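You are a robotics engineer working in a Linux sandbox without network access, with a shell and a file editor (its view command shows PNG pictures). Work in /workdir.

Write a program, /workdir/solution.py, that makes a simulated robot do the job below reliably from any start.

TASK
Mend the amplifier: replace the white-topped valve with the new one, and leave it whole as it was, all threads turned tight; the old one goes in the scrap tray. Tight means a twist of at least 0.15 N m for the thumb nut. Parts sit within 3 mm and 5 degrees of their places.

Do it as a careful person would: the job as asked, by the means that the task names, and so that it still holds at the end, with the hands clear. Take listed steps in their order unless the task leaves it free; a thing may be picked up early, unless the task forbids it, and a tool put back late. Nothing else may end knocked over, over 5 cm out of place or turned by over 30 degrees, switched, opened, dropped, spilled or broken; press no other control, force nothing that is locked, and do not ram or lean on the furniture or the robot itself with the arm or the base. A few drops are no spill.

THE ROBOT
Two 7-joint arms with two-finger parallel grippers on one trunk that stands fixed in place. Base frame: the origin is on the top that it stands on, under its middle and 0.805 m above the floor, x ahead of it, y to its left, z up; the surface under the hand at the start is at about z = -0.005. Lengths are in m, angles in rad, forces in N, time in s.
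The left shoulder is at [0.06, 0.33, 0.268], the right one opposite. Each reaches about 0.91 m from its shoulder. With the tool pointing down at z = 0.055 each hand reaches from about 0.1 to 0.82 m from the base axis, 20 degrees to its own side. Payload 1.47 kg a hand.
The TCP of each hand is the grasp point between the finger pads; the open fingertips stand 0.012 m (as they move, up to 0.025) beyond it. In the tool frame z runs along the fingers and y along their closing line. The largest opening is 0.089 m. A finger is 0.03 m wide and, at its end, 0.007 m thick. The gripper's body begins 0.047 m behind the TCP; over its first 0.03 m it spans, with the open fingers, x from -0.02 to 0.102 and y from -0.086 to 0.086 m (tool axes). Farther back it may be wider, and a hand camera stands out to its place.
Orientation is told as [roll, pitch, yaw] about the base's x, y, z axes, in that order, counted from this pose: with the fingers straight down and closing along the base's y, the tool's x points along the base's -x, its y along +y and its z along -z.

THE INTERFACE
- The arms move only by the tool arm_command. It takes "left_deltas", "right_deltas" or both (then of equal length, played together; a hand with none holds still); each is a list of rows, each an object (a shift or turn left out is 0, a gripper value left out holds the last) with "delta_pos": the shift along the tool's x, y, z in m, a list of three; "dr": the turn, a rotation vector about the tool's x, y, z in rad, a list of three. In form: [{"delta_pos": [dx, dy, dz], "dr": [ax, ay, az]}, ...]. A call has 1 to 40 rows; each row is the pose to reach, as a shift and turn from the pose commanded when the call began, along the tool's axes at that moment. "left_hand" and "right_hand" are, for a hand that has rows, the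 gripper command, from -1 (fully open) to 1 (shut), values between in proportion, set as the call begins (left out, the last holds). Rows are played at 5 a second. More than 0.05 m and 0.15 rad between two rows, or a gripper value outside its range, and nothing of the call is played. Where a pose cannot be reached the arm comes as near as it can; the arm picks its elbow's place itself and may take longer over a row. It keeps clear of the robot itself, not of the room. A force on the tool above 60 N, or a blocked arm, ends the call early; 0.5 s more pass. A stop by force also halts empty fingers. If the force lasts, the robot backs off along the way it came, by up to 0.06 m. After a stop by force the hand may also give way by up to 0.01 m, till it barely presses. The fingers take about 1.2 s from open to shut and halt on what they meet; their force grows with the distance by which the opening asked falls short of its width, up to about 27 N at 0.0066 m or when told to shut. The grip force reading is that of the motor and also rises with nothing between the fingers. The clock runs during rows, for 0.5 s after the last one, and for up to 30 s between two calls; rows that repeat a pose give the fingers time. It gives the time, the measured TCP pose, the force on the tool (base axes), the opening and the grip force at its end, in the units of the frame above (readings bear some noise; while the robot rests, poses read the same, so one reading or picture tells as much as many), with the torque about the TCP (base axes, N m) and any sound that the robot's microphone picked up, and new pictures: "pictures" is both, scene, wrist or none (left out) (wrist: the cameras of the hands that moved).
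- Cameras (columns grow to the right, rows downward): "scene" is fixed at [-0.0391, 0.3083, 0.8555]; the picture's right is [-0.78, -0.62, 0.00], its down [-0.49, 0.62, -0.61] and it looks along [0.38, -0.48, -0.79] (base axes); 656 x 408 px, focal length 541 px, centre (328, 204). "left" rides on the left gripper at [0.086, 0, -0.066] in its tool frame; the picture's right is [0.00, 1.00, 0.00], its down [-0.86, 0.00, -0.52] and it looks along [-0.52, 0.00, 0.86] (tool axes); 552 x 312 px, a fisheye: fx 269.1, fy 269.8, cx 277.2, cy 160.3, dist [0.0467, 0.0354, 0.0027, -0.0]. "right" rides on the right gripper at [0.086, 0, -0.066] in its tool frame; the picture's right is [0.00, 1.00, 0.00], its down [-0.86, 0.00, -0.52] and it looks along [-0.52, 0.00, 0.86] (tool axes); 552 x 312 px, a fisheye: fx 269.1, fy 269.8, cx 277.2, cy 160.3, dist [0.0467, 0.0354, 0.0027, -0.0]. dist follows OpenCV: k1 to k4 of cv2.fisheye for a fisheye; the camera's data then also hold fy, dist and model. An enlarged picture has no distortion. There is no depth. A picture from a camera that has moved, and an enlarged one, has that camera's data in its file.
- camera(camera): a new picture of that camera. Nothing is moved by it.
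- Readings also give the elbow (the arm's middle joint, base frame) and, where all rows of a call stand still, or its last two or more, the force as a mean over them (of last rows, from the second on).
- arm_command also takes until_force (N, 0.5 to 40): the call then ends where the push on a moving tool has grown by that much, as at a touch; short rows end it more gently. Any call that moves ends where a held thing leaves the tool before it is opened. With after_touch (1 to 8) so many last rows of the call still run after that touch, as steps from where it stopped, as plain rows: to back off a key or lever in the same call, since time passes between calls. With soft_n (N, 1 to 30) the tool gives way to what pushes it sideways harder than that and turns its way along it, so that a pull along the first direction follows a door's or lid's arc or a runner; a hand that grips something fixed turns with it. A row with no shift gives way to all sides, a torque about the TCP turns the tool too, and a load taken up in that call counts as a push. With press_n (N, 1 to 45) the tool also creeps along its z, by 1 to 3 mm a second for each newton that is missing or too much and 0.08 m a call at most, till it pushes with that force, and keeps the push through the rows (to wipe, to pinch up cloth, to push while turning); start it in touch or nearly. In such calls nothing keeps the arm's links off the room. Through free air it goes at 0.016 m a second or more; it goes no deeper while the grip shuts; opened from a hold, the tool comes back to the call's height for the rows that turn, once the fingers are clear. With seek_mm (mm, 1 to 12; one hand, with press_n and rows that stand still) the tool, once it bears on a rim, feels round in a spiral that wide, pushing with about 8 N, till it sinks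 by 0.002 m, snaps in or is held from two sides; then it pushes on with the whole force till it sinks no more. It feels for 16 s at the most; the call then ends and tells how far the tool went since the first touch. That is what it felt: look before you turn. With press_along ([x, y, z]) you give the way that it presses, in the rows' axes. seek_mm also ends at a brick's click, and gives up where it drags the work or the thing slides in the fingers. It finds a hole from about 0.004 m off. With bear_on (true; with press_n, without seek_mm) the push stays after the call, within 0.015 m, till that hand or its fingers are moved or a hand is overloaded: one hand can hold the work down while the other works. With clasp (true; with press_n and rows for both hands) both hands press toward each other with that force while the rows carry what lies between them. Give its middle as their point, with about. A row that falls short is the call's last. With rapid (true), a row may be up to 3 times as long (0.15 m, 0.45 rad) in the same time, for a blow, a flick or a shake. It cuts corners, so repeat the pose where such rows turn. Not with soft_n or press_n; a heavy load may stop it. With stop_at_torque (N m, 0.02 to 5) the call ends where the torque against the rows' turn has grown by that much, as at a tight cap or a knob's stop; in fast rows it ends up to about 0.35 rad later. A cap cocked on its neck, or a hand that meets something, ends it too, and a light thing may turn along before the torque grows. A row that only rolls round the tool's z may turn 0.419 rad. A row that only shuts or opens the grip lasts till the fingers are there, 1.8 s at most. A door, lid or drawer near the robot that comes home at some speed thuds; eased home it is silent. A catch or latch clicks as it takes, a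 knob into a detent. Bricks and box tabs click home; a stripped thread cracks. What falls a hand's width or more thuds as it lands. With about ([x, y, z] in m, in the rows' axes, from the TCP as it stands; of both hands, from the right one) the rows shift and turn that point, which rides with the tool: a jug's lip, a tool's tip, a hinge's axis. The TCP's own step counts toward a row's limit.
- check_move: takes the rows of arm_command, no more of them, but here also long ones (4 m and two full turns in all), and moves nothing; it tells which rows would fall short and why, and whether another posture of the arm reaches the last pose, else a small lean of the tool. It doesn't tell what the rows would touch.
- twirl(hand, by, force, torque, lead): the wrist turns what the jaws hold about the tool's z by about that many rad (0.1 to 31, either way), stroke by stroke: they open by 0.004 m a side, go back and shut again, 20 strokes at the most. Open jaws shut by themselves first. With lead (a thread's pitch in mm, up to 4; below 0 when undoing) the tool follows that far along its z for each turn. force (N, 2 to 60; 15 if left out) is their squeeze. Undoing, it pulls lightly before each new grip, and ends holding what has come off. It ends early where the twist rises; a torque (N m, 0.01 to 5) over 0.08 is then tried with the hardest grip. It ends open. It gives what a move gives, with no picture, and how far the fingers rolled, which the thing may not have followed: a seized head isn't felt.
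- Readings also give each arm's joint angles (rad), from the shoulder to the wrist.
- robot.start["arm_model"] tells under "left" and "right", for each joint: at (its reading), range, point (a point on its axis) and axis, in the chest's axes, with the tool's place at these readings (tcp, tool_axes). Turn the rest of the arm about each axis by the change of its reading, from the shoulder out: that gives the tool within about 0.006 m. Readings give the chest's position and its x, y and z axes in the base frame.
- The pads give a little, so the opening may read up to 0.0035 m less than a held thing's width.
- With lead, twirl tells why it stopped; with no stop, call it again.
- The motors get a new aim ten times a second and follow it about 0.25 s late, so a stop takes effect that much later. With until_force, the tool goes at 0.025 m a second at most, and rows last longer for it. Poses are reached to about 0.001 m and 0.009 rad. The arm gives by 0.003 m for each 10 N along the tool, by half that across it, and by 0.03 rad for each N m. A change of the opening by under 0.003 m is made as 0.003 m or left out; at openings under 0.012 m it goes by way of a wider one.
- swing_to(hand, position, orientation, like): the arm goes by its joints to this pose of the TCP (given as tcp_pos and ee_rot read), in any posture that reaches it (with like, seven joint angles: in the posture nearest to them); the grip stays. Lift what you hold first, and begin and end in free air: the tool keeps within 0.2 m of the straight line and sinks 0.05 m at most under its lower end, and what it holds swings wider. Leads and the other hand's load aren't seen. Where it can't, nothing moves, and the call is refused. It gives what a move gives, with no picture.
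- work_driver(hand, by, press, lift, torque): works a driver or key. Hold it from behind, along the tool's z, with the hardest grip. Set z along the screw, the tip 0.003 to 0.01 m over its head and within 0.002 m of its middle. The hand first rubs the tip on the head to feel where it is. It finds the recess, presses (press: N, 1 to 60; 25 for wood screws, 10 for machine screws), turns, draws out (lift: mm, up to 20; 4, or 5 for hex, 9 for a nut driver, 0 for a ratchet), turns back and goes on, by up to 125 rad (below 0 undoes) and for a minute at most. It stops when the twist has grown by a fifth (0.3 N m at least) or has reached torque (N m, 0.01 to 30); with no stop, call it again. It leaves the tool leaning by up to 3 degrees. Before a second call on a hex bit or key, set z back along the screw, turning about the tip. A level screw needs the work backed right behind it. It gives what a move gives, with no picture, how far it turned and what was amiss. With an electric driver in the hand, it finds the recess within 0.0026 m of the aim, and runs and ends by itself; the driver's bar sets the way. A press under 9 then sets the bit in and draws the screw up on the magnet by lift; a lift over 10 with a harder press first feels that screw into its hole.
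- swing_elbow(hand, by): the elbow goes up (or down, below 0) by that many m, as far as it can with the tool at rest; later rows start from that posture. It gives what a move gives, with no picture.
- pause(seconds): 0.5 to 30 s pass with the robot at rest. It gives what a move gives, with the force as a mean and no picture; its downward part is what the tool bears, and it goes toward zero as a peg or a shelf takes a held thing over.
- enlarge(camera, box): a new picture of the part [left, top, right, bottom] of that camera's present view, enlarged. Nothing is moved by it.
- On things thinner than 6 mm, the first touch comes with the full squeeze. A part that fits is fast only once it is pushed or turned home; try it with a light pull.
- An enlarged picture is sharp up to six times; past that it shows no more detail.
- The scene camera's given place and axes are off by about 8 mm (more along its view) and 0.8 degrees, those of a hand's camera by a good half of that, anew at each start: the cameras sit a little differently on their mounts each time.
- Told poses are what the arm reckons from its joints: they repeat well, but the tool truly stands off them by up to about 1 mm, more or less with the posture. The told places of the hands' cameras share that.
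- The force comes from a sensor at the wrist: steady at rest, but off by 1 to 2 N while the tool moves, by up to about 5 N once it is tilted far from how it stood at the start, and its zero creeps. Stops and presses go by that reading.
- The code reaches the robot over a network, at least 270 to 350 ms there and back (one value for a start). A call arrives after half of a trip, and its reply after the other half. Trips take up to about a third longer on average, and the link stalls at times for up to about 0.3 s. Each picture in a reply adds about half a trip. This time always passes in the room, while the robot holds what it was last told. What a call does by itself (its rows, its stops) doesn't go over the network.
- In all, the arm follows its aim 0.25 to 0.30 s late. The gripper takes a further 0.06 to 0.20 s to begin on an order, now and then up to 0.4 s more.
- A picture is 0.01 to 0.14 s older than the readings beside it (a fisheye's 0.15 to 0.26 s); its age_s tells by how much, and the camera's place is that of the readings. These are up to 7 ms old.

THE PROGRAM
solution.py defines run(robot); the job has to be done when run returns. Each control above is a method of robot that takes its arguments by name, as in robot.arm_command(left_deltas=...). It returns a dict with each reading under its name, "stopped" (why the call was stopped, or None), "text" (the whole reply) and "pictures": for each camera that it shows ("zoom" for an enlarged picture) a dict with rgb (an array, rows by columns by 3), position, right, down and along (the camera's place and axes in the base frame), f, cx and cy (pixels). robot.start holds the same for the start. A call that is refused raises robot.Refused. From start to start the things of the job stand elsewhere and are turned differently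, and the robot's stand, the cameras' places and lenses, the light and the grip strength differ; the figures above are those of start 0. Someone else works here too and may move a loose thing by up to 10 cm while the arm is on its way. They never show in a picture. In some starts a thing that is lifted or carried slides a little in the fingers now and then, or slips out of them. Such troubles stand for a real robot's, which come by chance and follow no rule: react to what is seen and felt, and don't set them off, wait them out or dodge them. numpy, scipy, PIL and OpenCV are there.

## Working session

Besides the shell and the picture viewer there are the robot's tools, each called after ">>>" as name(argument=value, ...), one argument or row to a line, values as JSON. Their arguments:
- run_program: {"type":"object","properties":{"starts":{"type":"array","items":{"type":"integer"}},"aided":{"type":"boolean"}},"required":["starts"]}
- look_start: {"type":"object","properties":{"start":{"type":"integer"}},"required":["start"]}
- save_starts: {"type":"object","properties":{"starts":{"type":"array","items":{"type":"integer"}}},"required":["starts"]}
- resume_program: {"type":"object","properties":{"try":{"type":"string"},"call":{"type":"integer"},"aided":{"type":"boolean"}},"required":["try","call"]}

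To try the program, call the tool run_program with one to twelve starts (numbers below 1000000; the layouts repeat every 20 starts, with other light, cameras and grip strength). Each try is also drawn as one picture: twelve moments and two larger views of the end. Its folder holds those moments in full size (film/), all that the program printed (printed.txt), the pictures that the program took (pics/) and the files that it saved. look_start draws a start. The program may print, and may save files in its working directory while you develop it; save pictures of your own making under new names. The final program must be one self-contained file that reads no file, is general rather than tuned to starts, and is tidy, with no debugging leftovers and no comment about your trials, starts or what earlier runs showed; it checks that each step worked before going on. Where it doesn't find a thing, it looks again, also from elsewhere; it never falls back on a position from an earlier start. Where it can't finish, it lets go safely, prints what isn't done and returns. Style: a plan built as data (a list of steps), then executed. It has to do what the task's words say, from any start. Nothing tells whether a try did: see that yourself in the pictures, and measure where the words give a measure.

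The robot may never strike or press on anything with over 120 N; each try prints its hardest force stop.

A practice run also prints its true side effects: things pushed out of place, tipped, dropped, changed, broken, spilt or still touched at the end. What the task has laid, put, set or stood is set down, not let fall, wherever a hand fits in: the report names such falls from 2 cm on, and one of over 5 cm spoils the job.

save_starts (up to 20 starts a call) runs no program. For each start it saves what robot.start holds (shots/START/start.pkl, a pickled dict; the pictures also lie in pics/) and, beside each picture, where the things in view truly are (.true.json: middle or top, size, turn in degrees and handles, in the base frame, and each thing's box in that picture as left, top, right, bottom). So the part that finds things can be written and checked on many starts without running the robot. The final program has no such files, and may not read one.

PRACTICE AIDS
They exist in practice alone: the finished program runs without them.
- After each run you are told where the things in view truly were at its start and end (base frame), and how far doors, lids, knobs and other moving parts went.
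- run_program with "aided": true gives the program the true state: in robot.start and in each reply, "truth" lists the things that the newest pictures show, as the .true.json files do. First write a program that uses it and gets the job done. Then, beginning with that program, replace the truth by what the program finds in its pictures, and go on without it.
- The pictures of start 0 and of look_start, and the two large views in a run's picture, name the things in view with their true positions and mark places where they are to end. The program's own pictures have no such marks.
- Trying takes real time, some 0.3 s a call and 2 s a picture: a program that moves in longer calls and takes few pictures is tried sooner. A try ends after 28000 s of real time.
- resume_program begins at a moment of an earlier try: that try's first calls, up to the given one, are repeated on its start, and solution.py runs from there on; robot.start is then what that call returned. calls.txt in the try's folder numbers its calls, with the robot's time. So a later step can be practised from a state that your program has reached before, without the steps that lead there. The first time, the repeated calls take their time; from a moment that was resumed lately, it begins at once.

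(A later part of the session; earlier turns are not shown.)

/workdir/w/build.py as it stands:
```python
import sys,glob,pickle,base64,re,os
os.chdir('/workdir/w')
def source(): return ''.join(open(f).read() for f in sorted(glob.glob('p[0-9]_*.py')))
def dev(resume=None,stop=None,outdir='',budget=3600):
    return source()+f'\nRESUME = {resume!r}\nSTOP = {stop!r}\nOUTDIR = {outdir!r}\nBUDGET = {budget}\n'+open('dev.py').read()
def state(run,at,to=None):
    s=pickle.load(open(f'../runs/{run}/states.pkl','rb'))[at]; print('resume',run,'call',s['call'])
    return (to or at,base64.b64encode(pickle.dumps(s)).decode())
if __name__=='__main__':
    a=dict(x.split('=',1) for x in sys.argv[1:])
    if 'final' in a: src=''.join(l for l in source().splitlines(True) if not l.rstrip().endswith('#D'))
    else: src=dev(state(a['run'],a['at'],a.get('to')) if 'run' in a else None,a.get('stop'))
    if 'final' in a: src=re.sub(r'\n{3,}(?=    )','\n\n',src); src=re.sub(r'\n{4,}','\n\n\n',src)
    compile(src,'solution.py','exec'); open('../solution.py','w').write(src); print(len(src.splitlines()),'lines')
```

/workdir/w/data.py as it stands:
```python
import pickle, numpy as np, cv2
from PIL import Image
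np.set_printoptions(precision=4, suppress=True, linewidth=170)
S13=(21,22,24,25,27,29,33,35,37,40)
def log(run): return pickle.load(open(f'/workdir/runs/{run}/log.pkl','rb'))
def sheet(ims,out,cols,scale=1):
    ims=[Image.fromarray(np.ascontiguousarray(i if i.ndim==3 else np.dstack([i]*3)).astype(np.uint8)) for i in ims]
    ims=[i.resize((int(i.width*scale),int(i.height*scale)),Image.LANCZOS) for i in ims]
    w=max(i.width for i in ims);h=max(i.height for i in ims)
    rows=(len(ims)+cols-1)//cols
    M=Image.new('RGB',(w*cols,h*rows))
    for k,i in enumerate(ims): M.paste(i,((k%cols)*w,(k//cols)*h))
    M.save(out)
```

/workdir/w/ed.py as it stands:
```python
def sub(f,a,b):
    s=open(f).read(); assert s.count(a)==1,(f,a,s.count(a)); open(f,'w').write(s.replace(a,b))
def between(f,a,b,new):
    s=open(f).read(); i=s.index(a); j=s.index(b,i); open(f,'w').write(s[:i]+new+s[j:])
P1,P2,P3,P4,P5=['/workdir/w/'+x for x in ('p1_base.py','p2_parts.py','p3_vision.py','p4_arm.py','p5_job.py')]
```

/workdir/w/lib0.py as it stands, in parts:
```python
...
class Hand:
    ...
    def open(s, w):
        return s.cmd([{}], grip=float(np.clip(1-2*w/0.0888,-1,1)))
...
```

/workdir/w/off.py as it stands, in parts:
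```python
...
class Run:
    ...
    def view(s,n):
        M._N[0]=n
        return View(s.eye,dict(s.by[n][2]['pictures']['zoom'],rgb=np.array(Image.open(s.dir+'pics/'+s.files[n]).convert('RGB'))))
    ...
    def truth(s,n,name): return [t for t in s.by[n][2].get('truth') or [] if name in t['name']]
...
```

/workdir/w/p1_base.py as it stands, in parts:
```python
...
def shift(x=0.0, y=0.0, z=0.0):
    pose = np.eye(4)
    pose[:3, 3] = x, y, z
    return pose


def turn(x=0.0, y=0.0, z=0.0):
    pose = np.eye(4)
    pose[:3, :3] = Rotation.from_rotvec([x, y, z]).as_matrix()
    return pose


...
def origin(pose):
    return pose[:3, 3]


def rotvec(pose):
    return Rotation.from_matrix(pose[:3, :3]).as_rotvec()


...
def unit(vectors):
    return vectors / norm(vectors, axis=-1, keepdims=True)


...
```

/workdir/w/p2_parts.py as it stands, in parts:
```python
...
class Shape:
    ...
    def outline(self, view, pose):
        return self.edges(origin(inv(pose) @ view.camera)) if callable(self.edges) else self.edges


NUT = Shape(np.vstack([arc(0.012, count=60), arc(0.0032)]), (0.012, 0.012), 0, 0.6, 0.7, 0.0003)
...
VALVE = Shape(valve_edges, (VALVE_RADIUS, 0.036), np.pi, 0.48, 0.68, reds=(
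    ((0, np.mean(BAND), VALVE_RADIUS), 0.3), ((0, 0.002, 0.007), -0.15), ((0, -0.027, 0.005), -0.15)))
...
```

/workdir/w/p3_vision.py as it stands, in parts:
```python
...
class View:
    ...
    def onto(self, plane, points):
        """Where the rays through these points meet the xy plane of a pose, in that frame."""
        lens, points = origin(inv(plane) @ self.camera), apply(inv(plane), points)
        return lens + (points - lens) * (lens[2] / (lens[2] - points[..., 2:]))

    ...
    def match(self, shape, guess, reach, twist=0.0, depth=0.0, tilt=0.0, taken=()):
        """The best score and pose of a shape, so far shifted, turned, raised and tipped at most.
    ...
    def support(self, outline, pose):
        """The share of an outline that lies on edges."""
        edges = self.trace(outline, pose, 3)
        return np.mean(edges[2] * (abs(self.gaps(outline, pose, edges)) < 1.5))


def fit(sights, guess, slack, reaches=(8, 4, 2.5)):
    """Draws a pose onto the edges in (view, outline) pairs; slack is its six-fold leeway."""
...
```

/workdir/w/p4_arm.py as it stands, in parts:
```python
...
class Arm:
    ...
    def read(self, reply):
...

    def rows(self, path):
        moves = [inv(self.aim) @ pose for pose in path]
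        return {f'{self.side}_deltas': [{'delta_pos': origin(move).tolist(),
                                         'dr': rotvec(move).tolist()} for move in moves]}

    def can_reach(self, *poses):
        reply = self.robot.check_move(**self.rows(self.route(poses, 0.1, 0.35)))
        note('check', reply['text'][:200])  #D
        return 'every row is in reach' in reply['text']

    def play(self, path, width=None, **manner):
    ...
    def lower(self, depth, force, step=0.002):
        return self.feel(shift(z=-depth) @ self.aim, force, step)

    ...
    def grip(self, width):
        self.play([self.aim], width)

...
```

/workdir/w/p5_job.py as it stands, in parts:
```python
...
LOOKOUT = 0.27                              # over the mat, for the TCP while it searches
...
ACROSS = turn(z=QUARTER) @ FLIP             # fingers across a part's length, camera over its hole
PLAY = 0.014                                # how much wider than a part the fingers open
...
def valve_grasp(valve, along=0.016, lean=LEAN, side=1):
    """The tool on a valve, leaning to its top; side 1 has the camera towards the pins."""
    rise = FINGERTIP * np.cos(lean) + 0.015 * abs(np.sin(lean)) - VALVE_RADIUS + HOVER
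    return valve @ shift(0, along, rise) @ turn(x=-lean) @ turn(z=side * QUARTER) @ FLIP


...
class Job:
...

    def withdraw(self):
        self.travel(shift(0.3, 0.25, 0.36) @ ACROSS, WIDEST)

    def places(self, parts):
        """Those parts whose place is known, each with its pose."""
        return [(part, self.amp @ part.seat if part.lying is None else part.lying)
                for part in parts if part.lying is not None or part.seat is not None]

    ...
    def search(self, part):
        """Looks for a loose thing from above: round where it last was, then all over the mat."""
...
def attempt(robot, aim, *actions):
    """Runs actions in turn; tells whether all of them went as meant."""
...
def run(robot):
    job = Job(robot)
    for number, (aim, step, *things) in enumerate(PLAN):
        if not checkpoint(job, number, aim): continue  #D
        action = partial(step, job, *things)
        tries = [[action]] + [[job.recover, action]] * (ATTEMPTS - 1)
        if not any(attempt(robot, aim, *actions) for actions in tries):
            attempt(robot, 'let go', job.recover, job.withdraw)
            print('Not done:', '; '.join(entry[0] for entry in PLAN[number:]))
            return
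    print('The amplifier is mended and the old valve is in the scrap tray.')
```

>>> run_program(
  starts=[120,121,134,142,145,148,149,150,151,155],
  aided=true,
)

```text
start 120: the program ran to its end; ended at 262 s after 339 calls; force stops 0; side effects: va nut0 is still touched; picture: runs/018_start120/film.png
truly, at the start (base frame, m): valve cage middle [0.309, 0.062, 0.092], turned -90.0 degrees; preamp valve middle [0.309, 0.106, 0.076], turned -90.0 degrees; new valve middle [0.182, 0.006, 0.014], turned -73.0 degrees; thumb nut middle [0.309, 0.144, 0.145], turned 70.0 degrees; thumb nut middle [0.308, -0.02, 0.144], turned -90.0 degrees; white-topped valve middle [0.309, 0.062, 0.083], turned -90.0 degrees; scrap tray top [0.266, -0.227, 0.008], turned 77.0 degrees; fret file middle [0.563, 0.024, 0.482], turned -83.0 degrees; guitar slide middle [0.576, 0.421, 0.505], turned -91.0 degrees; rosewood fingerboard blank middle [0.642, -0.008, 0.481], turned -86.0 degrees; amplifier leaflet middle [0.543, -0.048, 0.138], turned -94.0 degrees; scrap tray middle [0.266, -0.227, 0.016], turned 77.0 degrees; amplifier middle [0.339, 0.062, 0.076], turned -90.0 degrees; bench tuner switch middle [0.518, 0.335, 0.039], turned to -0.0 degrees (shut 0.0, open 50.0); amplifier board middle [0.293, 0.052, 0.009], turned -90.0 degrees; open wax tin middle [0.4, -0.379, 0.005], turned 90.0 degrees
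truly, at the end (base frame, m): valve cage middle [0.309, 0.062, 0.092], turned -90.0 degrees; preamp valve middle [0.309, 0.106, 0.076], turned -90.0 degrees; new valve middle [0.182, 0.006, 0.014], turned -73.0 degrees; thumb nut middle [0.31, 0.144, 0.181], turned -32.0 degrees; thumb nut middle [0.308, -0.02, 0.144], turned -90.0 degrees; white-topped valve middle [0.309, 0.062, 0.083], turned -90.0 degrees; scrap tray top [0.266, -0.227, 0.008], turned 77.0 degrees; amplifier middle [0.339, 0.062, 0.076], turned -90.0 degrees; amplifier board middle [0.293, 0.052, 0.009], turned -90.0 degrees; amplifier leaflet middle [0.543, -0.048, 0.138], turned -94.0 degrees; bench tuner switch middle [0.518, 0.335, 0.039], turned to -0.0 degrees (shut 0.0, open 50.0); fret file middle [0.563, 0.024, 0.482], turned -83.0 degrees; scrap tray middle [0.266, -0.227, 0.016], turned 77.0 degrees; felt polishing block middle [0.24, -0.378, 0.013], turned -90.0 degrees; battery tester test button middle [0.541, 0.482, 0.037], slid to -0.0 (shut 0.0, open 0.004)
truly, parts that move: bench tuner switch turns from 0 (shut) to 50 (open) degrees: -0 at the start, -0 to -0 on the way, -0 at the end; battery tester test button slides from 0 (shut) to 4 (open) mm: -0 at the start, -0 to -0 on the way, -0 at the end
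Setback while trying to undo the left nut: the place is out of reach
Setback while trying to undo the left nut: the place is out of reach
Setback while trying to undo the left nut: the place is out of reach
Setback while trying to undo the left nut: the place is out of reach
Setback while trying to undo the left nut: the place is out of reach
Setback while trying to let go: the place is out of reach
Not done: undo the left nut; undo the right nut; take the cage off; take the bar off; find the white-topped valve; put the old valve in the scrap tray; lay the new valve ready; plug the new valve in; put the bar on; put the cage on; set the right nut on; tighten the right nut; set the left nut on; tighten the left nut; see that the old valve is still in the tray; take the hands clear
calls 339 clock 247.8 wall 494 cpu 3

start 121: the program ran to its end; ended at 317 s after 412 calls; force stops 0; side effects: va nut0 is still touched; picture: runs/018_start121/film.png
truly, at the start (base frame, m): valve cage middle [0.335, 0.024, 0.093], turned -96.0 degrees; mains valve middle [0.33, -0.02, 0.081], turned -96.0 degrees; new valve middle [0.298, -0.14, 0.015], turned 52.0 degrees; thumb nut middle [0.344, 0.105, 0.145], turned -96.0 degrees; thumb nut middle [0.326, -0.058, 0.145], turned -96.0 degrees; white-topped valve middle [0.335, 0.024, 0.084], turned -96.0 degrees; scrap tray top [0.316, -0.281, 0.008], turned -96.0 degrees; guitar slide middle [0.613, 0.114, 0.505], turned -97.0 degrees; fret file middle [0.585, -0.023, 0.483], turned -109.0 degrees; guitar slide middle [0.619, 0.171, 0.505], turned -94.0 degrees; guitar slide middle [0.624, 0.234, 0.505], turned -94.0 degrees; guitar slide middle [0.673, 0.107, 0.505], turned -98.0 degrees; guitar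 slide middle [0.632, 0.292, 0.505], turned -98.0 degrees; guitar slide middle [0.678, 0.165, 0.505], turned -96.0 degrees; bushing drift middle [0.624, -0.317, 0.548], turned 83.0 degrees; rosewood fingerboard blank middle [0.66, -0.083, 0.481], turned -96.0 degrees
truly, at the end (base frame, m): valve cage middle [0.335, 0.024, 0.093], turned -96.0 degrees; mains valve middle [0.33, -0.02, 0.081], turned -96.0 degrees; new valve middle [0.298, -0.14, 0.015], turned 52.0 degrees; thumb nut middle [0.344, 0.105, 0.183], turned 63.0 degrees; thumb nut middle [0.326, -0.058, 0.145], turned -96.0 degrees; white-topped valve middle [0.335, 0.024, 0.084], turned -96.0 degrees; scrap tray top [0.316, -0.281, 0.008], turned -96.0 degrees; amplifier middle [0.365, 0.02, 0.077], turned -96.0 degrees; amplifier board middle [0.319, 0.016, 0.01], turned -96.0 degrees; amplifier leaflet middle [0.55, -0.135, 0.139], turned -103.0 degrees; bench tuner switch middle [0.572, 0.274, 0.04], turned to -0.0 degrees (shut 0.0, open 50.0); fret file middle [0.585, -0.023, 0.483], turned -109.0 degrees; guitar slide middle [0.613, 0.114, 0.505], turned -97.0 degrees; fret setter middle [0.609, -0.436, 0.548], turned 83.0 degrees; guitar slide middle [0.619, 0.171, 0.505], turned -94.0 degrees; felt polishing block middle [0.221, -0.406, 0.013], turned -96.0 degrees
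truly, parts that move: bench tuner switch turns from 0 (shut) to 50 (open) degrees: -0 at the start, -0 to -0 on the way, -0 at the end; cloths drawer slides from 0 (shut) to 336 (open) mm: 0 at the start, 0 to 0 on the way, 0 at the end
Setback while trying to undo the left nut: the place is out of reach
Setback while trying to undo the left nut: the place is out of reach
Setback while trying to undo the left nut: the place is out of reach
Setback while trying to undo the left nut: the place is out of reach
Setback while trying to undo the left nut: the place is out of reach
Setback while trying to let go: the place is out of reach
Not done: undo the left nut; undo the right nut; take the cage off; take the bar off; find the white-topped valve; put the old valve in the scrap tray; lay the new valve ready; plug the new valve in; put the bar on; put the cage on; set the right nut on; tighten the right nut; set the left nut on; tighten the left nut; see that the old valve is still in the tray; take the hands clear
calls 412 clock 296.8 wall 587 cpu 3

start 134: the program ran to its end; ended at 1398 s after 625 calls; force stops 0; side effects: none; picture: runs/018_start134/film.png
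truly, at the start (base frame, m): 
truly, at the end (base frame, m): 
truly, parts that move: bench tuner switch turns from 0 (shut) to 50 (open) degrees: -0 at the start, -0 to -0 on the way, -0 at the end; battery tester test button slides from 0 (shut) to 4 (open) mm: -0 at the start, -0 to -0 on the way, -0 at the end; cloths drawer slides from 0 (shut) to 336 (open) mm: 0 at the start, 0 to 0 on the way, 0 at the end; height gauge switch turns from 0 (shut) to 50 (open) degrees: -0 at the start, -0 to -0 on the way, -0 at the end; height gauge slider slides from 0 (shut) to 58 (open) mm: 0 at the start, 0 to 0 on the way, 0 at the end; strings drawer slides from 0 (shut) to 336 (open) mm: 0 at the start, 0 to 0 on the way, 0 at the end
The amplifier is mended and the old valve is in the scrap tray.
calls 625 clock 1398.0 wall 1842 cpu 136

start 142: the program ran to its end; ended at 291 s after 361 calls; force stops 0; side effects: va nut0 is still touched; picture: runs/018_start142/film.png
truly, at the start (base frame, m): valve cage middle [0.299, 0.121, 0.092], turned -92.0 degrees; new valve middle [0.318, -0.04, 0.014], turned 82.0 degrees; thumb nut middle [0.302, 0.203, 0.144], turned -92.0 degrees; thumb nut middle [0.297, 0.04, 0.145], turned 117.0 degrees; scrap tray top [0.234, -0.164, 0.008], turned -94.0 degrees; guitar slide middle [0.57, 0.293, 0.505], turned -89.0 degrees; guitar slide middle [0.569, 0.235, 0.505], turned -92.0 degrees; guitar slide middle [0.629, 0.291, 0.505], turned -91.0 degrees; amplifier leaflet middle [0.528, 0.008, 0.138], turned -96.0 degrees; amplifier middle [0.329, 0.121, 0.076], turned -92.0 degrees; bench tuner switch middle [0.514, 0.391, 0.039], turned to -0.0 degrees (shut 0.0, open 50.0); scrap tray middle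 [0.234, -0.164, 0.016], turned -94.0 degrees; amplifier board middle [0.284, 0.112, 0.009], turned -92.0 degrees
truly, at the end (base frame, m): valve cage middle [0.299, 0.122, 0.092], turned -92.0 degrees; new valve middle [0.318, -0.037, 0.014], turned 82.0 degrees; thumb nut middle [0.302, 0.204, 0.181], turned 70.0 degrees; thumb nut middle [0.297, 0.04, 0.145], turned 117.0 degrees; scrap tray top [0.234, -0.164, 0.008], turned -94.0 degrees; amplifier middle [0.329, 0.121, 0.076], turned -92.0 degrees; amplifier board middle [0.284, 0.112, 0.009], turned -92.0 degrees; amplifier leaflet middle [0.528, 0.008, 0.138], turned -96.0 degrees; bench tuner switch middle [0.514, 0.391, 0.039], turned to -0.0 degrees (shut 0.0, open 50.0); scrap tray middle [0.234, -0.164, 0.016], turned -94.0 degrees; battery tester test button middle [0.541, 0.537, 0.036], slid to -0.0 (shut 0.0, open 0.004)
truly, parts that move: bench tuner switch turns from 0 (shut) to 50 (open) degrees: -0 at the start, -0 to -0 on the way, -0 at the end; battery tester test button slides from 0 (shut) to 4 (open) mm: -0 at the start, -0 to -0 on the way, -0 at the end; cloths drawer slides from 0 (shut) to 336 (open) mm: 34.8 at the start, 34.8 to 34.8 on the way, 34.8 at the end
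Setback while trying to undo the left nut: the place is out of reach
Setback while trying to undo the left nut: the place is out of reach
Setback while trying to undo the left nut: the place is out of reach
Setback while trying to undo the left nut: the place is out of reach
Setback while trying to undo the left nut: the place is out of reach
Setback while trying to let go: the place is out of reach
Not done: undo the left nut; undo the right nut; take the cage off; take the bar off; find the white-topped valve; put the old valve in the scrap tray; lay the new valve ready; plug the new valve in; put the bar on; put the cage on; set the right nut on; tighten the right nut; set the left nut on; tighten the left nut; see that the old valve is still in the tray; take the hands clear
calls 361 clock 274.7 wall 550 cpu 3

start 145: the program ran to its end; ended at 312 s after 410 calls; force stops 0; side effects: va nut0 is still touched; picture: runs/018_start145/film.png
truly, at the start (base frame, m): valve cage middle [0.307, 0.136, 0.088], turned -96.0 degrees; preamp valve middle [0.312, 0.18, 0.072], turned -96.0 degrees; mains valve middle [0.302, 0.092, 0.076], turned -96.0 degrees; new valve middle [0.213, -0.06, 0.01], turned 27.0 degrees; thumb nut middle [0.316, 0.218, 0.14], turned -96.0 degrees; thumb nut middle [0.298, 0.055, 0.14], turned -96.0 degrees; white-topped valve middle [0.307, 0.136, 0.079], turned -96.0 degrees; scrap tray top [0.226, -0.143, 0.004], turned 169.0 degrees; amplifier leaflet middle [0.56, -0.037, 0.134], turned -100.0 degrees; amplifier middle [0.337, 0.133, 0.072], turned -96.0 degrees; bench tuner switch middle [0.542, 0.388, 0.035], turned to -0.0 degrees (shut 0.0, open 50.0); amplifier board middle [0.291, 0.128, 0.005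], turned -96.0 degrees; scrap tray middle [0.226, -0.143, 0.012], turned 169.0 degrees; open wax tin middle [0.355, -0.311, 0.001], turned -96.0 degrees
truly, at the end (base frame, m): valve cage middle [0.307, 0.136, 0.088], turned -96.0 degrees; preamp valve middle [0.312, 0.18, 0.072], turned -96.0 degrees; mains valve middle [0.302, 0.093, 0.076], turned -96.0 degrees; new valve middle [0.216, -0.059, 0.01], turned 27.0 degrees; thumb nut middle [0.316, 0.219, 0.178], turned 59.0 degrees; thumb nut middle [0.298, 0.055, 0.14], turned -96.0 degrees; white-topped valve middle [0.307, 0.136, 0.079], turned -96.0 degrees; scrap tray top [0.226, -0.143, 0.004], turned 169.0 degrees; amplifier middle [0.337, 0.133, 0.072], turned -96.0 degrees; amplifier board middle [0.291, 0.128, 0.005], turned -96.0 degrees; bench tuner switch middle [0.542, 0.388, 0.035], turned to -0.0 degrees (shut 0.0, open 50.0); amplifier leaflet middle [0.56, -0.037, 0.134], turned -100.0 degrees; scrap tray middle [0.226, -0.143, 0.012], turned 169.0 degrees; battery tester test button middle [0.58, 0.532, 0.032], slid to -0.0 (shut 0.0, open 0.004)
truly, parts that move: bench tuner switch turns from 0 (shut) to 50 (open) degrees: -0 at the start, -0 to -0 on the way, -0 at the end; battery tester test button slides from 0 (shut) to 4 (open) mm: -0 at the start, -0 to -0 on the way, -0 at the end; cloths drawer slides from 0 (shut) to 336 (open) mm: 0 at the start, 0 to 0 on the way, 0 at the end
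Setback while trying to undo the left nut: the place is out of reach
Setback while trying to undo the left nut: the place is out of reach
Setback while trying to undo the left nut: the place is out of reach
Setback while trying to undo the left nut: the place is out of reach
Setback while trying to undo the left nut: the place is out of reach
Setback while trying to let go: the place is out of reach
Not done: undo the left nut; undo the right nut; take the cage off; take the bar off; find the white-topped valve; put the old valve in the scrap tray; lay the new valve ready; plug the new valve in; put the bar on; put the cage on; set the right nut on; tighten the right nut; set the left nut on; tighten the left nut; see that the old valve is still in the tray; take the hands clear
calls 410 clock 292.8 wall 583 cpu 3

start 148: the program ran to its end; ended at 284 s after 377 calls; force stops 0; side effects: va nut0 is still touched; picture: runs/018_start148/film.png
truly, at the start (base frame, m): valve cage middle [0.318, 0.103, 0.09], turned -83.0 degrees; preamp valve middle [0.313, 0.147, 0.074], turned -83.0 degrees; mains valve middle [0.323, 0.06, 0.078], turned -83.0 degrees; new valve middle [0.222, -0.003, 0.012], turned 47.0 degrees; thumb nut middle [0.308, 0.185, 0.143], turned -8.0 degrees; thumb nut middle [0.327, 0.022, 0.142], turned -83.0 degrees; white-topped valve middle [0.318, 0.103, 0.081], turned -83.0 degrees; scrap tray top [0.368, -0.198, 0.005], turned -83.0 degrees; fret rubber middle [0.604, -0.131, 0.487], turned -77.0 degrees; guitar slide middle [0.551, 0.374, 0.502], turned -80.0 degrees; guitar slide middle [0.546, 0.432, 0.502], turned -85.0 degrees; punch stand middle [0.693, -0.21, 0.498], turned 101.0 degrees; amplifier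 middle [0.347, 0.107, 0.074], turned -83.0 degrees; guitar slide middle [0.538, 0.492, 0.502], turned -84.0 degrees; amplifier leaflet middle [0.595, 0.04, 0.136], turned -80.0 degrees; amplifier board middle [0.304, 0.092, 0.007], turned -83.0 degrees
truly, at the end (base frame, m): valve cage middle [0.318, 0.103, 0.09], turned -83.0 degrees; preamp valve middle [0.312, 0.147, 0.074], turned -83.0 degrees; mains valve middle [0.323, 0.06, 0.078], turned -83.0 degrees; new valve middle [0.224, -0.001, 0.012], turned 47.0 degrees; thumb nut middle [0.308, 0.184, 0.18], turned -4.0 degrees; thumb nut middle [0.327, 0.022, 0.142], turned -83.0 degrees; white-topped valve middle [0.318, 0.103, 0.081], turned -83.0 degrees; scrap tray top [0.368, -0.198, 0.005], turned -83.0 degrees; amplifier middle [0.347, 0.107, 0.074], turned -83.0 degrees; amplifier board middle [0.304, 0.092, 0.007], turned -83.0 degrees; bench tuner switch middle [0.491, 0.401, 0.037], turned to -0.0 degrees (shut 0.0, open 50.0); amplifier leaflet middle [0.595, 0.04, 0.136], turned -80.0 degrees; fret file middle [0.571, 0.109, 0.48], turned -78.0 degrees; guitar slide middle [0.568, 0.255, 0.502], turned -84.0 degrees; guitar slide middle [0.561, 0.312, 0.502], turned -81.0 degrees; guitar slide middle [0.551, 0.374, 0.502], turned -80.0 degrees
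truly, parts that move: bench tuner switch turns from 0 (shut) to 50 (open) degrees: -0 at the start, -0 to -0 on the way, -0 at the end; battery tester test button slides from 0 (shut) to 4 (open) mm: -0 at the start, -0 to -0 on the way, -0 at the end
Setback while trying to undo the left nut: the place is out of reach
Setback while trying to undo the left nut: the place is out of reach
Setback while trying to undo the left nut: the place is out of reach
Setback while trying to undo the left nut: the place is out of reach
Setback while trying to undo the left nut: the place is out of reach
Setback while trying to let go: the place is out of reach
Not done: undo the left nut; undo the right nut; take the cage off; take the bar off; find the white-topped valve; put the old valve in the scrap tray; lay the new valve ready; plug the new valve in; put the bar on; put the cage on; set the right nut on; tighten the right nut; set the left nut on; tighten the left nut; see that the old valve is still in the tray; take the hands clear
calls 377 clock 265.2 wall 520 cpu 3

start 149: the program ran to its end; ended at 259 s after 345 calls; force stops 0; side effects: va nut0 is still touched; picture: runs/018_start149/film.png
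truly, at the start (base frame, m): valve cage middle [0.323, 0.083, 0.096], turned -88.0 degrees; new valve middle [0.25, -0.111, 0.018], turned -13.0 degrees; thumb nut middle [0.32, 0.165, 0.149], turned 77.0 degrees; thumb nut middle [0.327, 0.001, 0.148], turned -88.0 degrees; scrap tray top [0.315, -0.211, 0.012], turned 95.0 degrees; guitar slide middle [0.584, 0.216, 0.509], turned -88.0 degrees; guitar slide middle [0.581, 0.273, 0.509], turned -85.0 degrees; guitar slide middle [0.576, 0.336, 0.509], turned -85.0 degrees; fret file middle [0.584, 0.026, 0.486], turned -89.0 degrees; guitar slide middle [0.644, 0.218, 0.509], turned -89.0 degrees; guitar slide middle [0.64, 0.276, 0.509], turned -87.0 degrees; guitar slide middle [0.576, 0.394, 0.509], turned -89.0 degrees; guitar slide middle [0.638, 0.337, 0.509], turned -89.0 degrees; guitar slide middle [0.634, 0.397, 0.509], turned -85.0 degrees; guitar slide middle [0.572, 0.455, 0.509], turned -89.0 degrees; amplifier middle [0.353, 0.085, 0.08], turned -88.0 degrees
truly, at the end (base frame, m): valve cage middle [0.323, 0.084, 0.096], turned -88.0 degrees; new valve middle [0.252, -0.111, 0.018], turned -13.0 degrees; thumb nut middle [0.32, 0.166, 0.187], turned -17.0 degrees; thumb nut middle [0.327, 0.002, 0.148], turned -88.0 degrees; scrap tray top [0.315, -0.211, 0.012], turned 95.0 degrees; amplifier middle [0.353, 0.085, 0.08], turned -88.0 degrees; amplifier board middle [0.309, 0.073, 0.013], turned -88.0 degrees; amplifier leaflet middle [0.566, 0.001, 0.142], turned -94.0 degrees; bench tuner switch middle [0.519, 0.367, 0.043], turned to -0.0 degrees (shut 0.0, open 50.0); fret file middle [0.584, 0.026, 0.486], turned -89.0 degrees; guitar slide middle [0.584, 0.216, 0.509], turned -88.0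 degrees; guitar slide middle [0.581, 0.273, 0.509], turned -85.0 degrees; scrap tray middle [0.315, -0.211, 0.02], turned 95.0 degrees; guitar slide middle [0.576, 0.336, 0.509], turned -85.0 degrees; felt polishing block middle [0.277, -0.359, 0.017], turned -88.0 degrees; battery tester test button middle [0.535, 0.515, 0.041], slid to -0.0 (shut 0.0, open 0.004)
truly, parts that move: bench tuner switch turns from 0 (shut) to 50 (open) degrees: -0 at the start, -0 to -0 on the way, -0 at the end; battery tester test button slides from 0 (shut) to 4 (open) mm: -0 at the start, -0 to -0 on the way, -0 at the end
Setback while trying to undo the left nut: the place is out of reach
Setback while trying to undo the left nut: the place is out of reach
Setback while trying to undo the left nut: the place is out of reach
Setback while trying to undo the left nut: the place is out of reach
Setback while trying to undo the left nut: the place is out of reach
Setback while trying to let go: the place is out of reach
Not done: undo the left nut; undo the right nut; take the cage off; take the bar off; find the white-topped valve; put the old valve in the scrap tray; lay the new valve ready; plug the new valve in; put the bar on; put the cage on; set the right nut on; tighten the right nut; set the left nut on; tighten the left nut; see that the old valve is still in the tray; take the hands clear
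calls 345 clock 245.6 wall 495 cpu 3

start 150: the program ran to its end; ended at 324 s after 409 calls; force stops 0; side effects: va nut0 is still touched; picture: runs/018_start150/film.png
truly, at the start (base frame, m): valve cage middle [0.341, 0.165, 0.092], turned -89.0 degrees; preamp valve middle [0.34, 0.209, 0.075], turned -89.0 degrees; mains valve middle [0.341, 0.121, 0.08], turned -89.0 degrees; new valve middle [0.253, 0.064, 0.014], turned 84.0 degrees; thumb nut middle [0.339, 0.247, 0.144], turned -89.0 degrees; thumb nut middle [0.342, 0.083, 0.144], turned -89.0 degrees; white-topped valve middle [0.341, 0.165, 0.082], turned -89.0 degrees; scrap tray top [0.303, -0.125, 0.007], turned -111.0 degrees; fret rubber middle [0.591, -0.185, 0.509], turned -94.0 degrees; fret file middle [0.58, 0.089, 0.482], turned -96.0 degrees; punch stand middle [0.671, -0.196, 0.5], turned 82.0 degrees; guitar slide middle [0.605, 0.29, 0.504], turned -90.0 degrees; guitar slide middle [0.604, 0.348, 0.504], turned -87.0 degrees; guitar slide middle [0.6, 0.41, 0.504], turned -86.0 degrees; guitar slide middle [0.665, 0.291, 0.504], turned -90.0 degrees; guitar slide middle [0.662, 0.349, 0.504], turned -89.0 degrees
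truly, at the end (base frame, m): valve cage middle [0.341, 0.165, 0.092], turned -89.0 degrees; preamp valve middle [0.34, 0.209, 0.075], turned -89.0 degrees; mains valve middle [0.341, 0.121, 0.08], turned -89.0 degrees; new valve middle [0.253, 0.067, 0.014], turned 84.0 degrees; thumb nut middle [0.339, 0.248, 0.182], turned 69.0 degrees; thumb nut middle [0.342, 0.083, 0.144], turned -89.0 degrees; white-topped valve middle [0.341, 0.165, 0.082], turned -89.0 degrees; scrap tray top [0.303, -0.125, 0.007], turned -111.0 degrees; amplifier middle [0.371, 0.165, 0.076], turned -89.0 degrees; amplifier board middle [0.326, 0.154, 0.009], turned -89.0 degrees; bench tuner switch middle [0.543, 0.443, 0.039], turned to -0.0 degrees (shut 0.0, open 50.0); amplifier leaflet middle [0.607, 0.038, 0.138], turned -89.0 degrees; fret file middle [0.58, 0.089, 0.482], turned -96.0 degrees; guitar slide middle [0.605, 0.29, 0.504], turned -90.0 degrees; guitar slide middle [0.604, 0.348, 0.504], turned -87.0 degrees; scrap tray middle [0.303, -0.125, 0.016], turned -111.0 degrees
truly, parts that move: bench tuner switch turns from 0 (shut) to 50 (open) degrees: -0 at the start, -0 to -0 on the way, -0 at the end; battery tester test button slides from 0 (shut) to 4 (open) mm: -0 at the start, -0 to -0 on the way, -0 at the end
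Setback while trying to undo the left nut: the place is out of reach
Setback while trying to undo the left nut: the place is out of reach
Setback while trying to undo the left nut: the place is out of reach
Setback while trying to undo the left nut: the place is out of reach
Setback while trying to undo the left nut: the place is out of reach
Setback while trying to let go: the place is out of reach
Not done: undo the left nut; undo the right nut; take the cage off; take the bar off; find the white-topped valve; put the old valve in the scrap tray; lay the new valve ready; plug the new valve in; put the bar on; put the cage on; set the right nut on; tighten the right nut; set the left nut on; tighten the left nut; see that the old valve is still in the tray; take the hands clear
calls 409 clock 302.7 wall 585 cpu 3

start 151: the program ran to its end; ended at 1262 s after 564 calls; force stops 0; side effects: none; picture: runs/018_start151/film.png
truly, at the start (base frame, m): valve cage middle [0.298, 0.076, 0.09], turned -86.0 degrees; new valve middle [0.181, -0.097, 0.012], turned 10.0 degrees; thumb nut middle [0.292, 0.158, 0.143], turned -52.0 degrees; thumb nut middle [0.305, -0.006, 0.144], turned 60.0 degrees; scrap tray top [0.294, -0.208, 0.006], turned 165.0 degrees; guitar slide middle [0.554, 0.217, 0.503], turned -86.0 degrees; guitar slide middle [0.55, 0.275, 0.503], turned -83.0 degrees; fret file middle [0.557, 0.025, 0.48], turned -92.0 degrees; guitar slide middle [0.614, 0.222, 0.503], turned -87.0 degrees; guitar slide middle [0.604, 0.341, 0.503], turned -87.0 degrees; amplifier middle [0.328, 0.078, 0.074], turned -86.0 degrees; bench tuner switch middle [0.484, 0.366, 0.037], turned to -0.0 degrees (shut 0.0, open 50.0); amplifier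 leaflet middle [0.564, -0.04, 0.136], turned -91.0 degrees; amplifier board middle [0.284, 0.065, 0.007], turned -86.0 degrees; battery tester test button middle [0.495, 0.515, 0.035], slid to -0.0 (shut 0.0, open 0.004); scrap tray middle [0.294, -0.208, 0.014], turned 165.0 degrees
truly, at the end (base frame, m): valve cage middle [0.299, 0.076, 0.09], turned -86.0 degrees; new valve middle [0.299, 0.076, 0.081], turned -147.0 degrees; thumb nut middle [0.293, 0.158, 0.142], turned 30.0 degrees; thumb nut middle [0.305, -0.005, 0.142], turned 149.0 degrees; white-topped valve middle [0.296, -0.208, 0.016], turned 70.0 degrees; scrap tray top [0.294, -0.208, 0.006], turned 165.0 degrees; amplifier middle [0.329, 0.079, 0.074], turned -86.0 degrees; bench tuner switch middle [0.484, 0.366, 0.037], turned to -0.0 degrees (shut 0.0, open 50.0); amplifier board middle [0.285, 0.065, 0.007], turned -86.0 degrees; felt polishing block middle [0.268, -0.368, 0.011], turned -86.0 degrees
truly, parts that move: bench tuner switch turns from 0 (shut) to 50 (open) degrees: -0 at the start, -0 to -0 on the way, -0 at the end; battery tester test button slides from 0 (shut) to 4 (open) mm: -0 at the start, -0 to -0 on the way, -0 at the end; height gauge switch turns from 0 (shut) to 50 (open) degrees: -0 at the start, -0 to -0 on the way, -0 at the end; height gauge slider slides from 0 (shut) to 58 (open) mm: 0 at the start, 0 to 0 on the way, 0 at the end
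The amplifier is mended and the old valve is in the scrap tray.
calls 564 clock 1261.9 wall 1632 cpu 110

start 155: the program ran to its end; ended at 288 s after 416 calls; force stops 0; side effects: va nut0 is still touched; picture: runs/018_start155/film.png
truly, at the start (base frame, m): 
truly, at the end (base frame, m): valve cage middle [0.341, 0.004, 0.088], turned -92.0 degrees; preamp valve middle [0.343, 0.048, 0.072], turned -92.0 degrees; mains valve middle [0.339, -0.04, 0.076], turned -92.0 degrees; new valve middle [0.327, -0.161, 0.01], turned 9.0 degrees; thumb nut middle [0.344, 0.086, 0.178], turned 68.0 degrees; thumb nut middle [0.338, -0.078, 0.141], turned -92.0 degrees; white-topped valve middle [0.341, 0.004, 0.079], turned -92.0 degrees; scrap tray top [0.2, -0.141, 0.004], turned -103.0 degrees; amplifier middle [0.371, 0.003, 0.072], turned -92.0 degrees; amplifier board middle [0.326, -0.005, 0.005], turned -92.0 degrees; amplifier leaflet middle [0.587, -0.092, 0.134], turned -96.0 degrees; bench tuner switch middle [0.559, 0.272, 0.035], turned to -0.0 degrees (shut 0.0, open 50.0); scrap tray middle [0.2, -0.141, 0.012], turned -103.0 degrees; fret file middle [0.59, -0.059, 0.478], turned -98.0 degrees; guitar slide middle [0.612, 0.115, 0.501], turned -93.0 degrees; felt polishing block middle [0.26, -0.433, 0.009], turned -92.0 degrees
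truly, parts that move: bench tuner switch turns from 0 (shut) to 50 (open) degrees: -0 at the start, -0 to -0 on the way, -0 at the end; cloths drawer slides from 0 (shut) to 336 (open) mm: 0 at the start, 0 to 0 on the way, 0 at the end; battery tester test button slides from 0 (shut) to 4 (open) mm: -0 at the start, -0 to -0 on the way, -0 at the end
Setback while trying to undo the left nut: the place is out of reach
Setback while trying to undo the left nut: the place is out of reach
Setback while trying to undo the left nut: the place is out of reach
Setback while trying to undo the left nut: the place is out of reach
Setback while trying to undo the left nut: the place is out of reach
Setback while trying to let go: the place is out of reach
Not done: undo the left nut; undo the right nut; take the cage off; take the bar off; find the white-topped valve; put the old valve in the scrap tray; lay the new valve ready; plug the new valve in; put the bar on; put the cage on; set the right nut on; tighten the right nut; set the left nut on; tighten the left nut; see that the old valve is still in the tray; take the hands clear
calls 416 clock 272.5 wall 590 cpu 3
```

```bash
cd /workdir/runs && grep -m3 -B2 "\] check" 018_start120/notes.txt | cut -c1-300; grep -m2 -B2 "\] check" 018_start151/notes.txt | cut -c1-300; python3 - <<'E'
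import pickle
L=pickle.load(open('/workdir/runs/018_start120/log.pkl','rb'))
print([r['text'] for n,k,r in L if n=='check_move'][0])
E
```

```text
[69 160.8] pull 1.7 [-0.3 -0.2 -0.1]
[70 162.9]    . l [0.3094 0.1439 0.1922] e [-0.  -0.4 -0.1] [ 0. -2.  3.] w 0.0229 F [-0.3  0.2 -0.2] T [-0.01 -0.05  0.01] q [ 0.4 -0.5  0.2  2.6  0.1  1.   2.1] {'until_force': 5} 
[71 162.9] check left hand would fall short: row 10, 11, 12 (row 10: joint 2, 7 at its end (1 is at the shoulder); short by 0.002 m and 0.349 rad; another posture of the arm reaches the last pose)
[72 162.9] check left hand would fall short: row 10, 11, 12 (row 10: joint 2, 7 at its end (1 is at the shoulder); short by 0.002 m and 0.314 rad; another posture of the arm reaches the last pose)
[73 162.9] check left hand would fall short: row 10, 11, 12 (row 10: joint 2, 7 at its end (1 is at the shoulder); short by 0.001 m and 0.384 rad; another posture of the arm reaches the last pose)
[65 153.7] pull 1.9 [ 0.1  0.1 -0.4]
[66 155.8]    . l [0.2921 0.1577 0.1911] e [0.1 0.1 0.4] [-3.  2. -2.] w 0.0231 F [-0.2  0.5 -0.6] T [-0.08 -0.03 -0.02] q [ 0.4 -0.6  0.3  2.7  0.2  1.1  2.1] {'until_force': 5} 
[67 155.8] check every row is in reach
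--
[114 273.3] pull 3.1 [-0.2 -0.1 -0.4]
[115 275.4]    . l [ 0.3053 -0.0058  0.1915] e [-0.2 -0.   0.2] [-4.  6. -3.] w 0.0224 F [-0.4 -0.2 -0.5] T [ 0.03 -0.07 -0.01] q [ 1.1 -0.1 -0.2  2.3 -0.   1.   2.3] {'until_force': 5} 
[116 275.4] check every row is in reach
left hand would fall short: row 10, 11, 12 (row 10: joint 2, 7 at its end (1 is at the shoulder); short by 0.002 m and 0.349 rad; another posture of the arm reaches the last pose)
```

```bash
cd /workdir/w && cat > e3.py <<'E'
from ed import *
between(P4,"    def rows(self","    def can_reach","""    def rows(self, path):
        \"\"\"A path as shifts and turns from the present aim; a turn goes on past a half turn.\"\"\"
        rows, last = [], np.zeros(3)
        for move in inv(self.aim) @ path:
            angle = rotvec(move)
            last = angle if norm(angle - last) < np.pi else angle - 2 * np.pi * unit(angle)
            rows.append({'delta_pos': origin(move).tolist(), 'dr': last.tolist()})
        return {f'{self.side}_deltas': rows}

""")
sub(P5,"""    def withdraw(self):
""","""    def withdraw(self):
        \"\"\"Takes the left hand clear; a load that has found no place is set down where it is.\"\"\"
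        if self.load:
            self.arm.lower(LOOKOUT, 3, step=0.005)
            self.arm.grip(self.load.width + PLAY)
            self.load = None
""")
sub(P5,"""            attempt(robot, 'let go', job.recover, job.withdraw)
""","""            attempt(robot, 'free the hands', job.recover)
            attempt(robot, 'take the hands clear', job.withdraw)
""")
E
python3 e3.py && python3 build.py; cd ../runs; for s in 134 151; do grep -E "\] (held|offer|chose|twists|=====)" 018_start$s/notes.txt | cut -c1-140; done
```

```text
1342 lines
[0 0] ===== move the right hand aside
[3 7.2] ===== find the amplifier and calibrate the camera
[29 59.6] ===== undo the left nut
[79 182.5] chose 0.008 [ 0.331   0.0435  0.0294 -1.5468  0.      0.    ]
[83 195.2] held left nut [ 0.    0.71 -0.1 ] [12.  5. -0.]
[87 203.7] ===== undo the right nut
[134 324.1] chose 0.008 [ 0.3351 -0.0898  0.0294 -1.4127  0.      0.    ]
[138 336.5] held right nut [-0.01  0.78  0.69] [16.  4. -1.]
[142 345.6] ===== take the cage off
[163 378.9] chose 0.008 [ 0.2663 -0.3682  0.0894  0.4354 -0.     -0.    ]
[169 389.7] held cage [ 0.19 -0.05 -6.2 ] [ 1.  1. -4.]
[173 429.3] ===== take the bar off
[200 469.9] chose -0.4401 [ 0.2661 -0.3665  0.1173  0.4401 -0.      0.    ]
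[205 474.6] held bar [ 0.24 -0.15  0.61] [ 8.  0. -3.]
[209 495.6] ===== find the white-topped valve
[213 499.9] ===== put the old valve in the scrap tray
[244 576.3] chose -0.2702 [ 0.6076 -1.1938  0.0338  0.8448 -0.2985 -0.82  ]
[255 605.2] ===== lay the new valve ready
[290 655.0] chose 0.012 [ 0.3197 -1.0424  0.0318  0.1169 -0.     -0.    ]
[302 690.6] chose 0.0068 [ 0.266   0.2475  0.0272 -1.7517 -0.      0.    ]
[306 702.7] held new valve [-0.19  2.6  -3.86] [29.  1. -6.]
[310 712.7] ===== plug the new valve in
[328 752.2] held new valve [ 0.18 -2.6  -2.06] [-1. -1. -7.]
[342 779.0] ===== put the bar on
[346 783.6] chose 0.0095 [ 0.2658 -0.3613  0.1181  0.4365  0.     -0.    ]
[361 810.8] held bar [ 0.07 -0.43  0.22] [-2.  1. -5.]
[370 835.9] offer [0. 0. 0.] sunk 7.7829
[377 845.6] ===== put the cage on
[381 849.1] chose 0.0185 [ 0.2651 -0.3651  0.0882  0.44   -0.      0.    ]
[400 882.5] held cage [ 0.06 -0.38  0.06] [ 7. -1. -4.]
[409 929.8] offer [0. 0. 0.] sunk 6.8345
[416 937.4] ===== set the right nut on
[420 941.1] chose 0.0124 [ 0.3335 -0.0843  0.0295 -1.104   0.      0.    ]
[437 972.6] held right nut [-0.04  1.73 -0.12] [23.  2. -2.]
[439 978.1] offer [0. 0. 0.] sunk 2.1564
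[441 979.4] held right nut [ 0.07 -1.05  0.96] [-14.   2.  -1.]
[445 986.5] offer [0. 0. 0.] sunk 2.3909
[451 995.8] offer [1. 0. 0.] sunk 1.1909
[455 1003.0] offer [0. 1. 0.] sunk 6.6909
[459 1007.5] ===== tighten the right nut
[512 1154.1] twists [ 0.    0.    0.17  0.28  0.22  0.21  0.14  0.12  0.11 -0.04  0.29  0.41]
[515 1158.5] ===== set the left nut on
[519 1162.0] chose 0.0126 [0.3291 0.0451 0.0297 0.0224 0.     0.    ]
[539 1198.9] held left nut [-0.04  1.13 -0.55] [15.  0. -1.]
[544 1208.2] offer [0. 0. 0.] sunk 2.5625
[546 1209.5] held left nut [ 0.03 -0.44  0.39] [-6. -1. -1.]
[552 1219.3] offer [0. 0. 0.] sunk 2.1674
[556 1225.8] offer [1. 0. 0.] sunk 1.2674
[564 1238.2] offer [0. 1. 0.] sunk 6.1674
[568 1242.8] ===== tighten the left nut
[613 1375.5] twists [0.   0.   0.33 0.21 0.34 0.36]
[616 1378.9] ===== see that the old valve is still in the tray
[624 1389.8] ===== take the hands clear
[0 0] ===== move the right hand aside
[3 8.0] ===== find the amplifier and calibrate the camera
[29 60.1] ===== undo the left nut
[67 155.8] chose 0.008 [ 0.3088  0.1197  0.0298 -1.6131  0.      0.    ]
[71 168.4] held left nut [ 0.29  0.1  -0.48] [7. 3. 0.]
[75 177.2] ===== undo the right nut
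[116 275.4] chose 0.008 [ 0.3103 -0.0255  0.0298 -1.4683  0.      0.    ]
[120 287.7] held right nut [ 0.28 -0.19 -0.41] [ 7.  2. -0.]
[124 296.2] ===== take the cage off
[145 329.6] chose 0.006 [ 0.2744 -0.2642  0.0898  0.3416  0.     -0.    ]
[151 340.2] held cage [ 0.24  0.17 -0.47] [-8. -3.  2.]
[155 371.9] ===== take the bar off
[181 410.9] chose -0.3537 [ 0.2744 -0.2684  0.1185  0.3537 -0.      0.    ]
[186 415.5] held bar [ 0.31 -0.36 -0.5 ] [-13.  -1.  -1.]
[190 434.2] ===== find the white-topped valve
[194 438.5] ===== put the old valve in the scrap tray
[222 510.4] chose -0.2702 [ 0.5782 -1.1749  0.0325  0.8258 -0.2985 -0.82  ]
[233 539.9] ===== lay the new valve ready
[260 586.3] chose 0.012 [ 0.4417 -1.2883  0.0295 -0.1058  0.      0.    ]
[272 612.0] chose 0.0059 [ 0.2673  0.3344  0.0276 -1.8277 -0.      0.    ]
[276 625.8] held new valve [ 0.31  4.41 -4.59] [52. -1. -4.]
[280 635.0] ===== plug the new valve in
[298 675.1] held new valve [ 0.05  0.51 -1.04] [-11.  -0.  -7.]
[311 698.8] ===== put the bar on
[315 703.4] chose 0.0095 [ 0.2749 -0.2666  0.1193  0.3496  0.     -0.    ]
[328 727.7] held bar [0.27 0.38 0.34] [ 0. -0. -0.]
[334 748.2] offer [0. 0. 0.] sunk 6.3615
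[341 757.7] ===== put the cage on
[345 761.2] chose 0.0185 [ 0.2748 -0.2666  0.0895  0.354  -0.      0.    ]
[367 798.6] held cage [ 0.2   0.22 -0.21] [13. -2. -3.]
[372 836.9] offer [0. 0. 0.] sunk 6.9154
[379 844.4] ===== set the right nut on
[383 848.0] chose 0.0126 [ 0.3105 -0.0247  0.0312  0.1017 -0.     -0.    ]
[401 882.1] held right nut [0.27 1.07 1.57] [ 8.  0. -1.]
[404 888.7] offer [0. 0. 0.] sunk 0.9402
[406 890.0] held right nut [-0.02 -0.08  0.21] [9. 1. 0.]
[411 898.2] offer [0. 0. 0.] sunk 1.0367
[418 908.4] offer [1. 0. 0.] sunk 0.8367
[425 919.2] offer [0. 1. 0.] sunk 5.6367
[429 923.8] ===== tighten the right nut
[475 1057.3] twists [0.   0.   0.14 0.11 0.15 0.2  0.27 0.31]
[478 1060.9] ===== set the left nut on
[482 1064.8] chose 0.0126 [ 0.3103  0.1199  0.0307 -0.0425 -0.     -0.    ]
[503 1103.2] held left nut [ 0.35  1.07 -0.01] [ 8.  9. -1.]
[506 1110.0] offer [0. 0. 0.] sunk 4.6114
[510 1114.5] ===== tighten the left nut
[552 1240.4] twists [0.  0.  0.3 0.4]
[555 1244.0] ===== see that the old valve is still in the tray
[563 1254.2] ===== take the hands clear
```

```bash
cd /workdir/w && grep -h -o "went since the first touch: [^']*'" ../runs/018*/notes.txt; cat > t13.py <<'E'
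from off import *
import re,glob
for name in ['017_start126','017_start127','017_start132','018_start134','018_start151']:
    r=Run(name); L=open(r.dir+'notes.txt').read().split('\n')
    sp={'nut':[],'stud':[]}
    for i,l in enumerate(L):
        if '] amp [' in l and ' see ' in L[i-1]:
            k={('0.005' in L[i-1][:40]),('0.005' in L[i-2][:40])}
            if len(k)==1: sp['stud' if k.pop() else 'nut'].append([float(l.split()[-1])]+[float(x) for x in re.search(r'amp \[(.*?)\]',l)[1].split()[:2]])
    print(name,{k:(1000*np.mean(v,0)).round(2) for k,v in sp.items()}, 'mat',round(r.amp[2,3],4), [t['centre'] for t in r.truth(r.zooms[2],'valve cage')])
    for i,l in enumerate(L):
        m=re.match(r'\[(\d+) .*\] held (new valve|\w+ nut) \[(.*?)\] \[(.*?)\]',l)
        if m:
            n=int(m[1]); v=r.view(n); d=np.array(m[3].split(),float)/1000; a=np.array(m[4].split(),float)/1000
            pos=np.array(re.findall(r'\[([^\[]*?)\]$',L[i-1])[0].split(),float)
            if 'nut' in m[2]: shape=NUT; R=v.tool@inv(ACROSS)
            else:
                shape=VALVE
                if abs(v.tool[2,2])>0.97: continue
                R=v.tool@inv(valve_grasp(shift()))
            free=R@turn(*a); free[:3,3]=pos; exp=free@inv(shift(*d)@turn(*a))
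            o=shape.outline(v,exp); start=exp@shift(*v.onto(exp,origin(free)))
            t=fit([(v,o)],start,[0.002,0.002,0.0002,0.002,0.002,0.02])
            tr=min((np.array(x['centre']) for x in r.truth(n,'nut' if shape is NUT else 'new valve')),key=lambda c:norm(c-pos))+[0,0,0.0065*(shape is NUT)]
            print('  ',n,m[2][:9],'free',round(v.support(o,free),2),((pos-tr)*1000).round(1),'tight',round(v.support(o,t),2),((origin(t)-tr)*1000).round(1),'exp',((origin(exp)-tr)*1000).round(1))
E
python3 t13.py
```

```text
went since the first touch: [-0.0003, -0.0006, -0.005]'
went since the first touch: [-0.0002, -0.0005, -0.0012]'
017_start126 {'nut': array([164.  , 314.6 ,  53.85]), 'stud': array([165.08, 314.55,  54.55])} mat 0.0036 [[0.315, 0.054, 0.092]]
   230 new valve free 0.63 [-0.5 -0.1  2.8] tight 0.58 [-0.9 -0.1  3. ] exp [-0.9 -0.1  2.6]
   353 right nut free 0.89 [-0.6  1.2 -0.3] tight 0.87 [-0.5  0.7  0.1] exp [-0.4 -0.4  0.1]
   427 left nut free 0.91 [-0.6 -0.1  0.3] tight 0.93 [-0.6 -0.6  0.8] exp [-0.6 -0.5  0.8]
017_start127 {'nut': array([164.2 , 322.85, 100.85]), 'stud': array([163.55, 322.74, 100.4 ])} mat 0.0052 [[0.323, 0.1, 0.093]]
   233 new valve free 0.61 [ 0.5 -0.1  2.3] tight 0.6 [-1.1 -0.5  3. ] exp [-1.2 -0.5  1.8]
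   355 right nut free 0.86 [-0.1  0.6 -0.4] tight 0.85 [-0.1  0.3 -0.1] exp [-0.1 -0.2 -0.1]
   438 left nut free 0.87 [-0.6  0.9 -0.3] tight 0.82 [-0.5 -0.   0.7] exp [-0.7  0.5  0.7]
   442 left nut free 0.85 [ 0.2  1.1 -0.8] tight 0.85 [ 0.2  1.1 -0.8] exp [ 0.2  1.1 -0.8]
017_start132 {'nut': array([164.15, 333.55, 121.8 ]), 'stud': array([163.92, 333.71, 121.8 ])} mat 0.0059 [[0.333, 0.122, 0.094]]
   250 new valve free 0.73 [0.3 0.1 2.3] tight 0.64 [-1.   0.1  2.8] exp [-1.1  0.1  3.6]
   363 right nut free 0.85 [-0.1  0.9 -1.7] tight 0.81 [-0.2 -0.1 -0.6] exp [-0.2 -0.1 -0.6]
   374 right nut free 0.7 [ 0.5  1.8 -1.2] tight 0.71 [ 0.5  1.8 -1.1] exp [ 0.5  1.8 -1.2]
   472 left nut free 0.88 [ 0.2  0.9 -0.4] tight 0.89 [0.1 0.3 0.2] exp [0.1 1.1 0.2]
018_start134 {'nut': array([163.65, 320.45,  54.35]), 'stud': array([163.45, 320.84,  54.78])} mat 0.0014 []
   83 left nut free 0.89 [-1.3  0.5 -1.5] tight 0.89 [-1.3  0.4 -1.3] exp [-1.3 -0.2 -1.4]
   138 right nut free 0.8 [-1.4  1.  -1.4] tight 0.59 [-1.5  1.7 -2. ] exp [-1.3  0.2 -2.1]
   328 new valve free 0.79 [1.1 1.7 1.3] tight 0.63 [-0.8  0.9  2.1] exp [-0.9  1.2  3.9]Traceback (most recent call last):
  File "/workdir/w/t13.py", line 24, in <module>
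    tr=min((np.array(x['centre']) for x in r.truth(n,'nut' if shape is NUT else 'new valve')),key=lambda c:norm(c-pos))+[0,0,0.0065*(shape is NUT)]
       ~~~^^^^^^^^^^^^^^^^^^^^^^^^^^^^^^^^^^^^^^^^^^^^^^^^^^^^^^^^^^^^^^^^^^^^^^^^^^^^^^^^^^^^^^^^^^^^^^^^^^^^^^^^^^^^^
ValueError: min() iterable argument is empty
```

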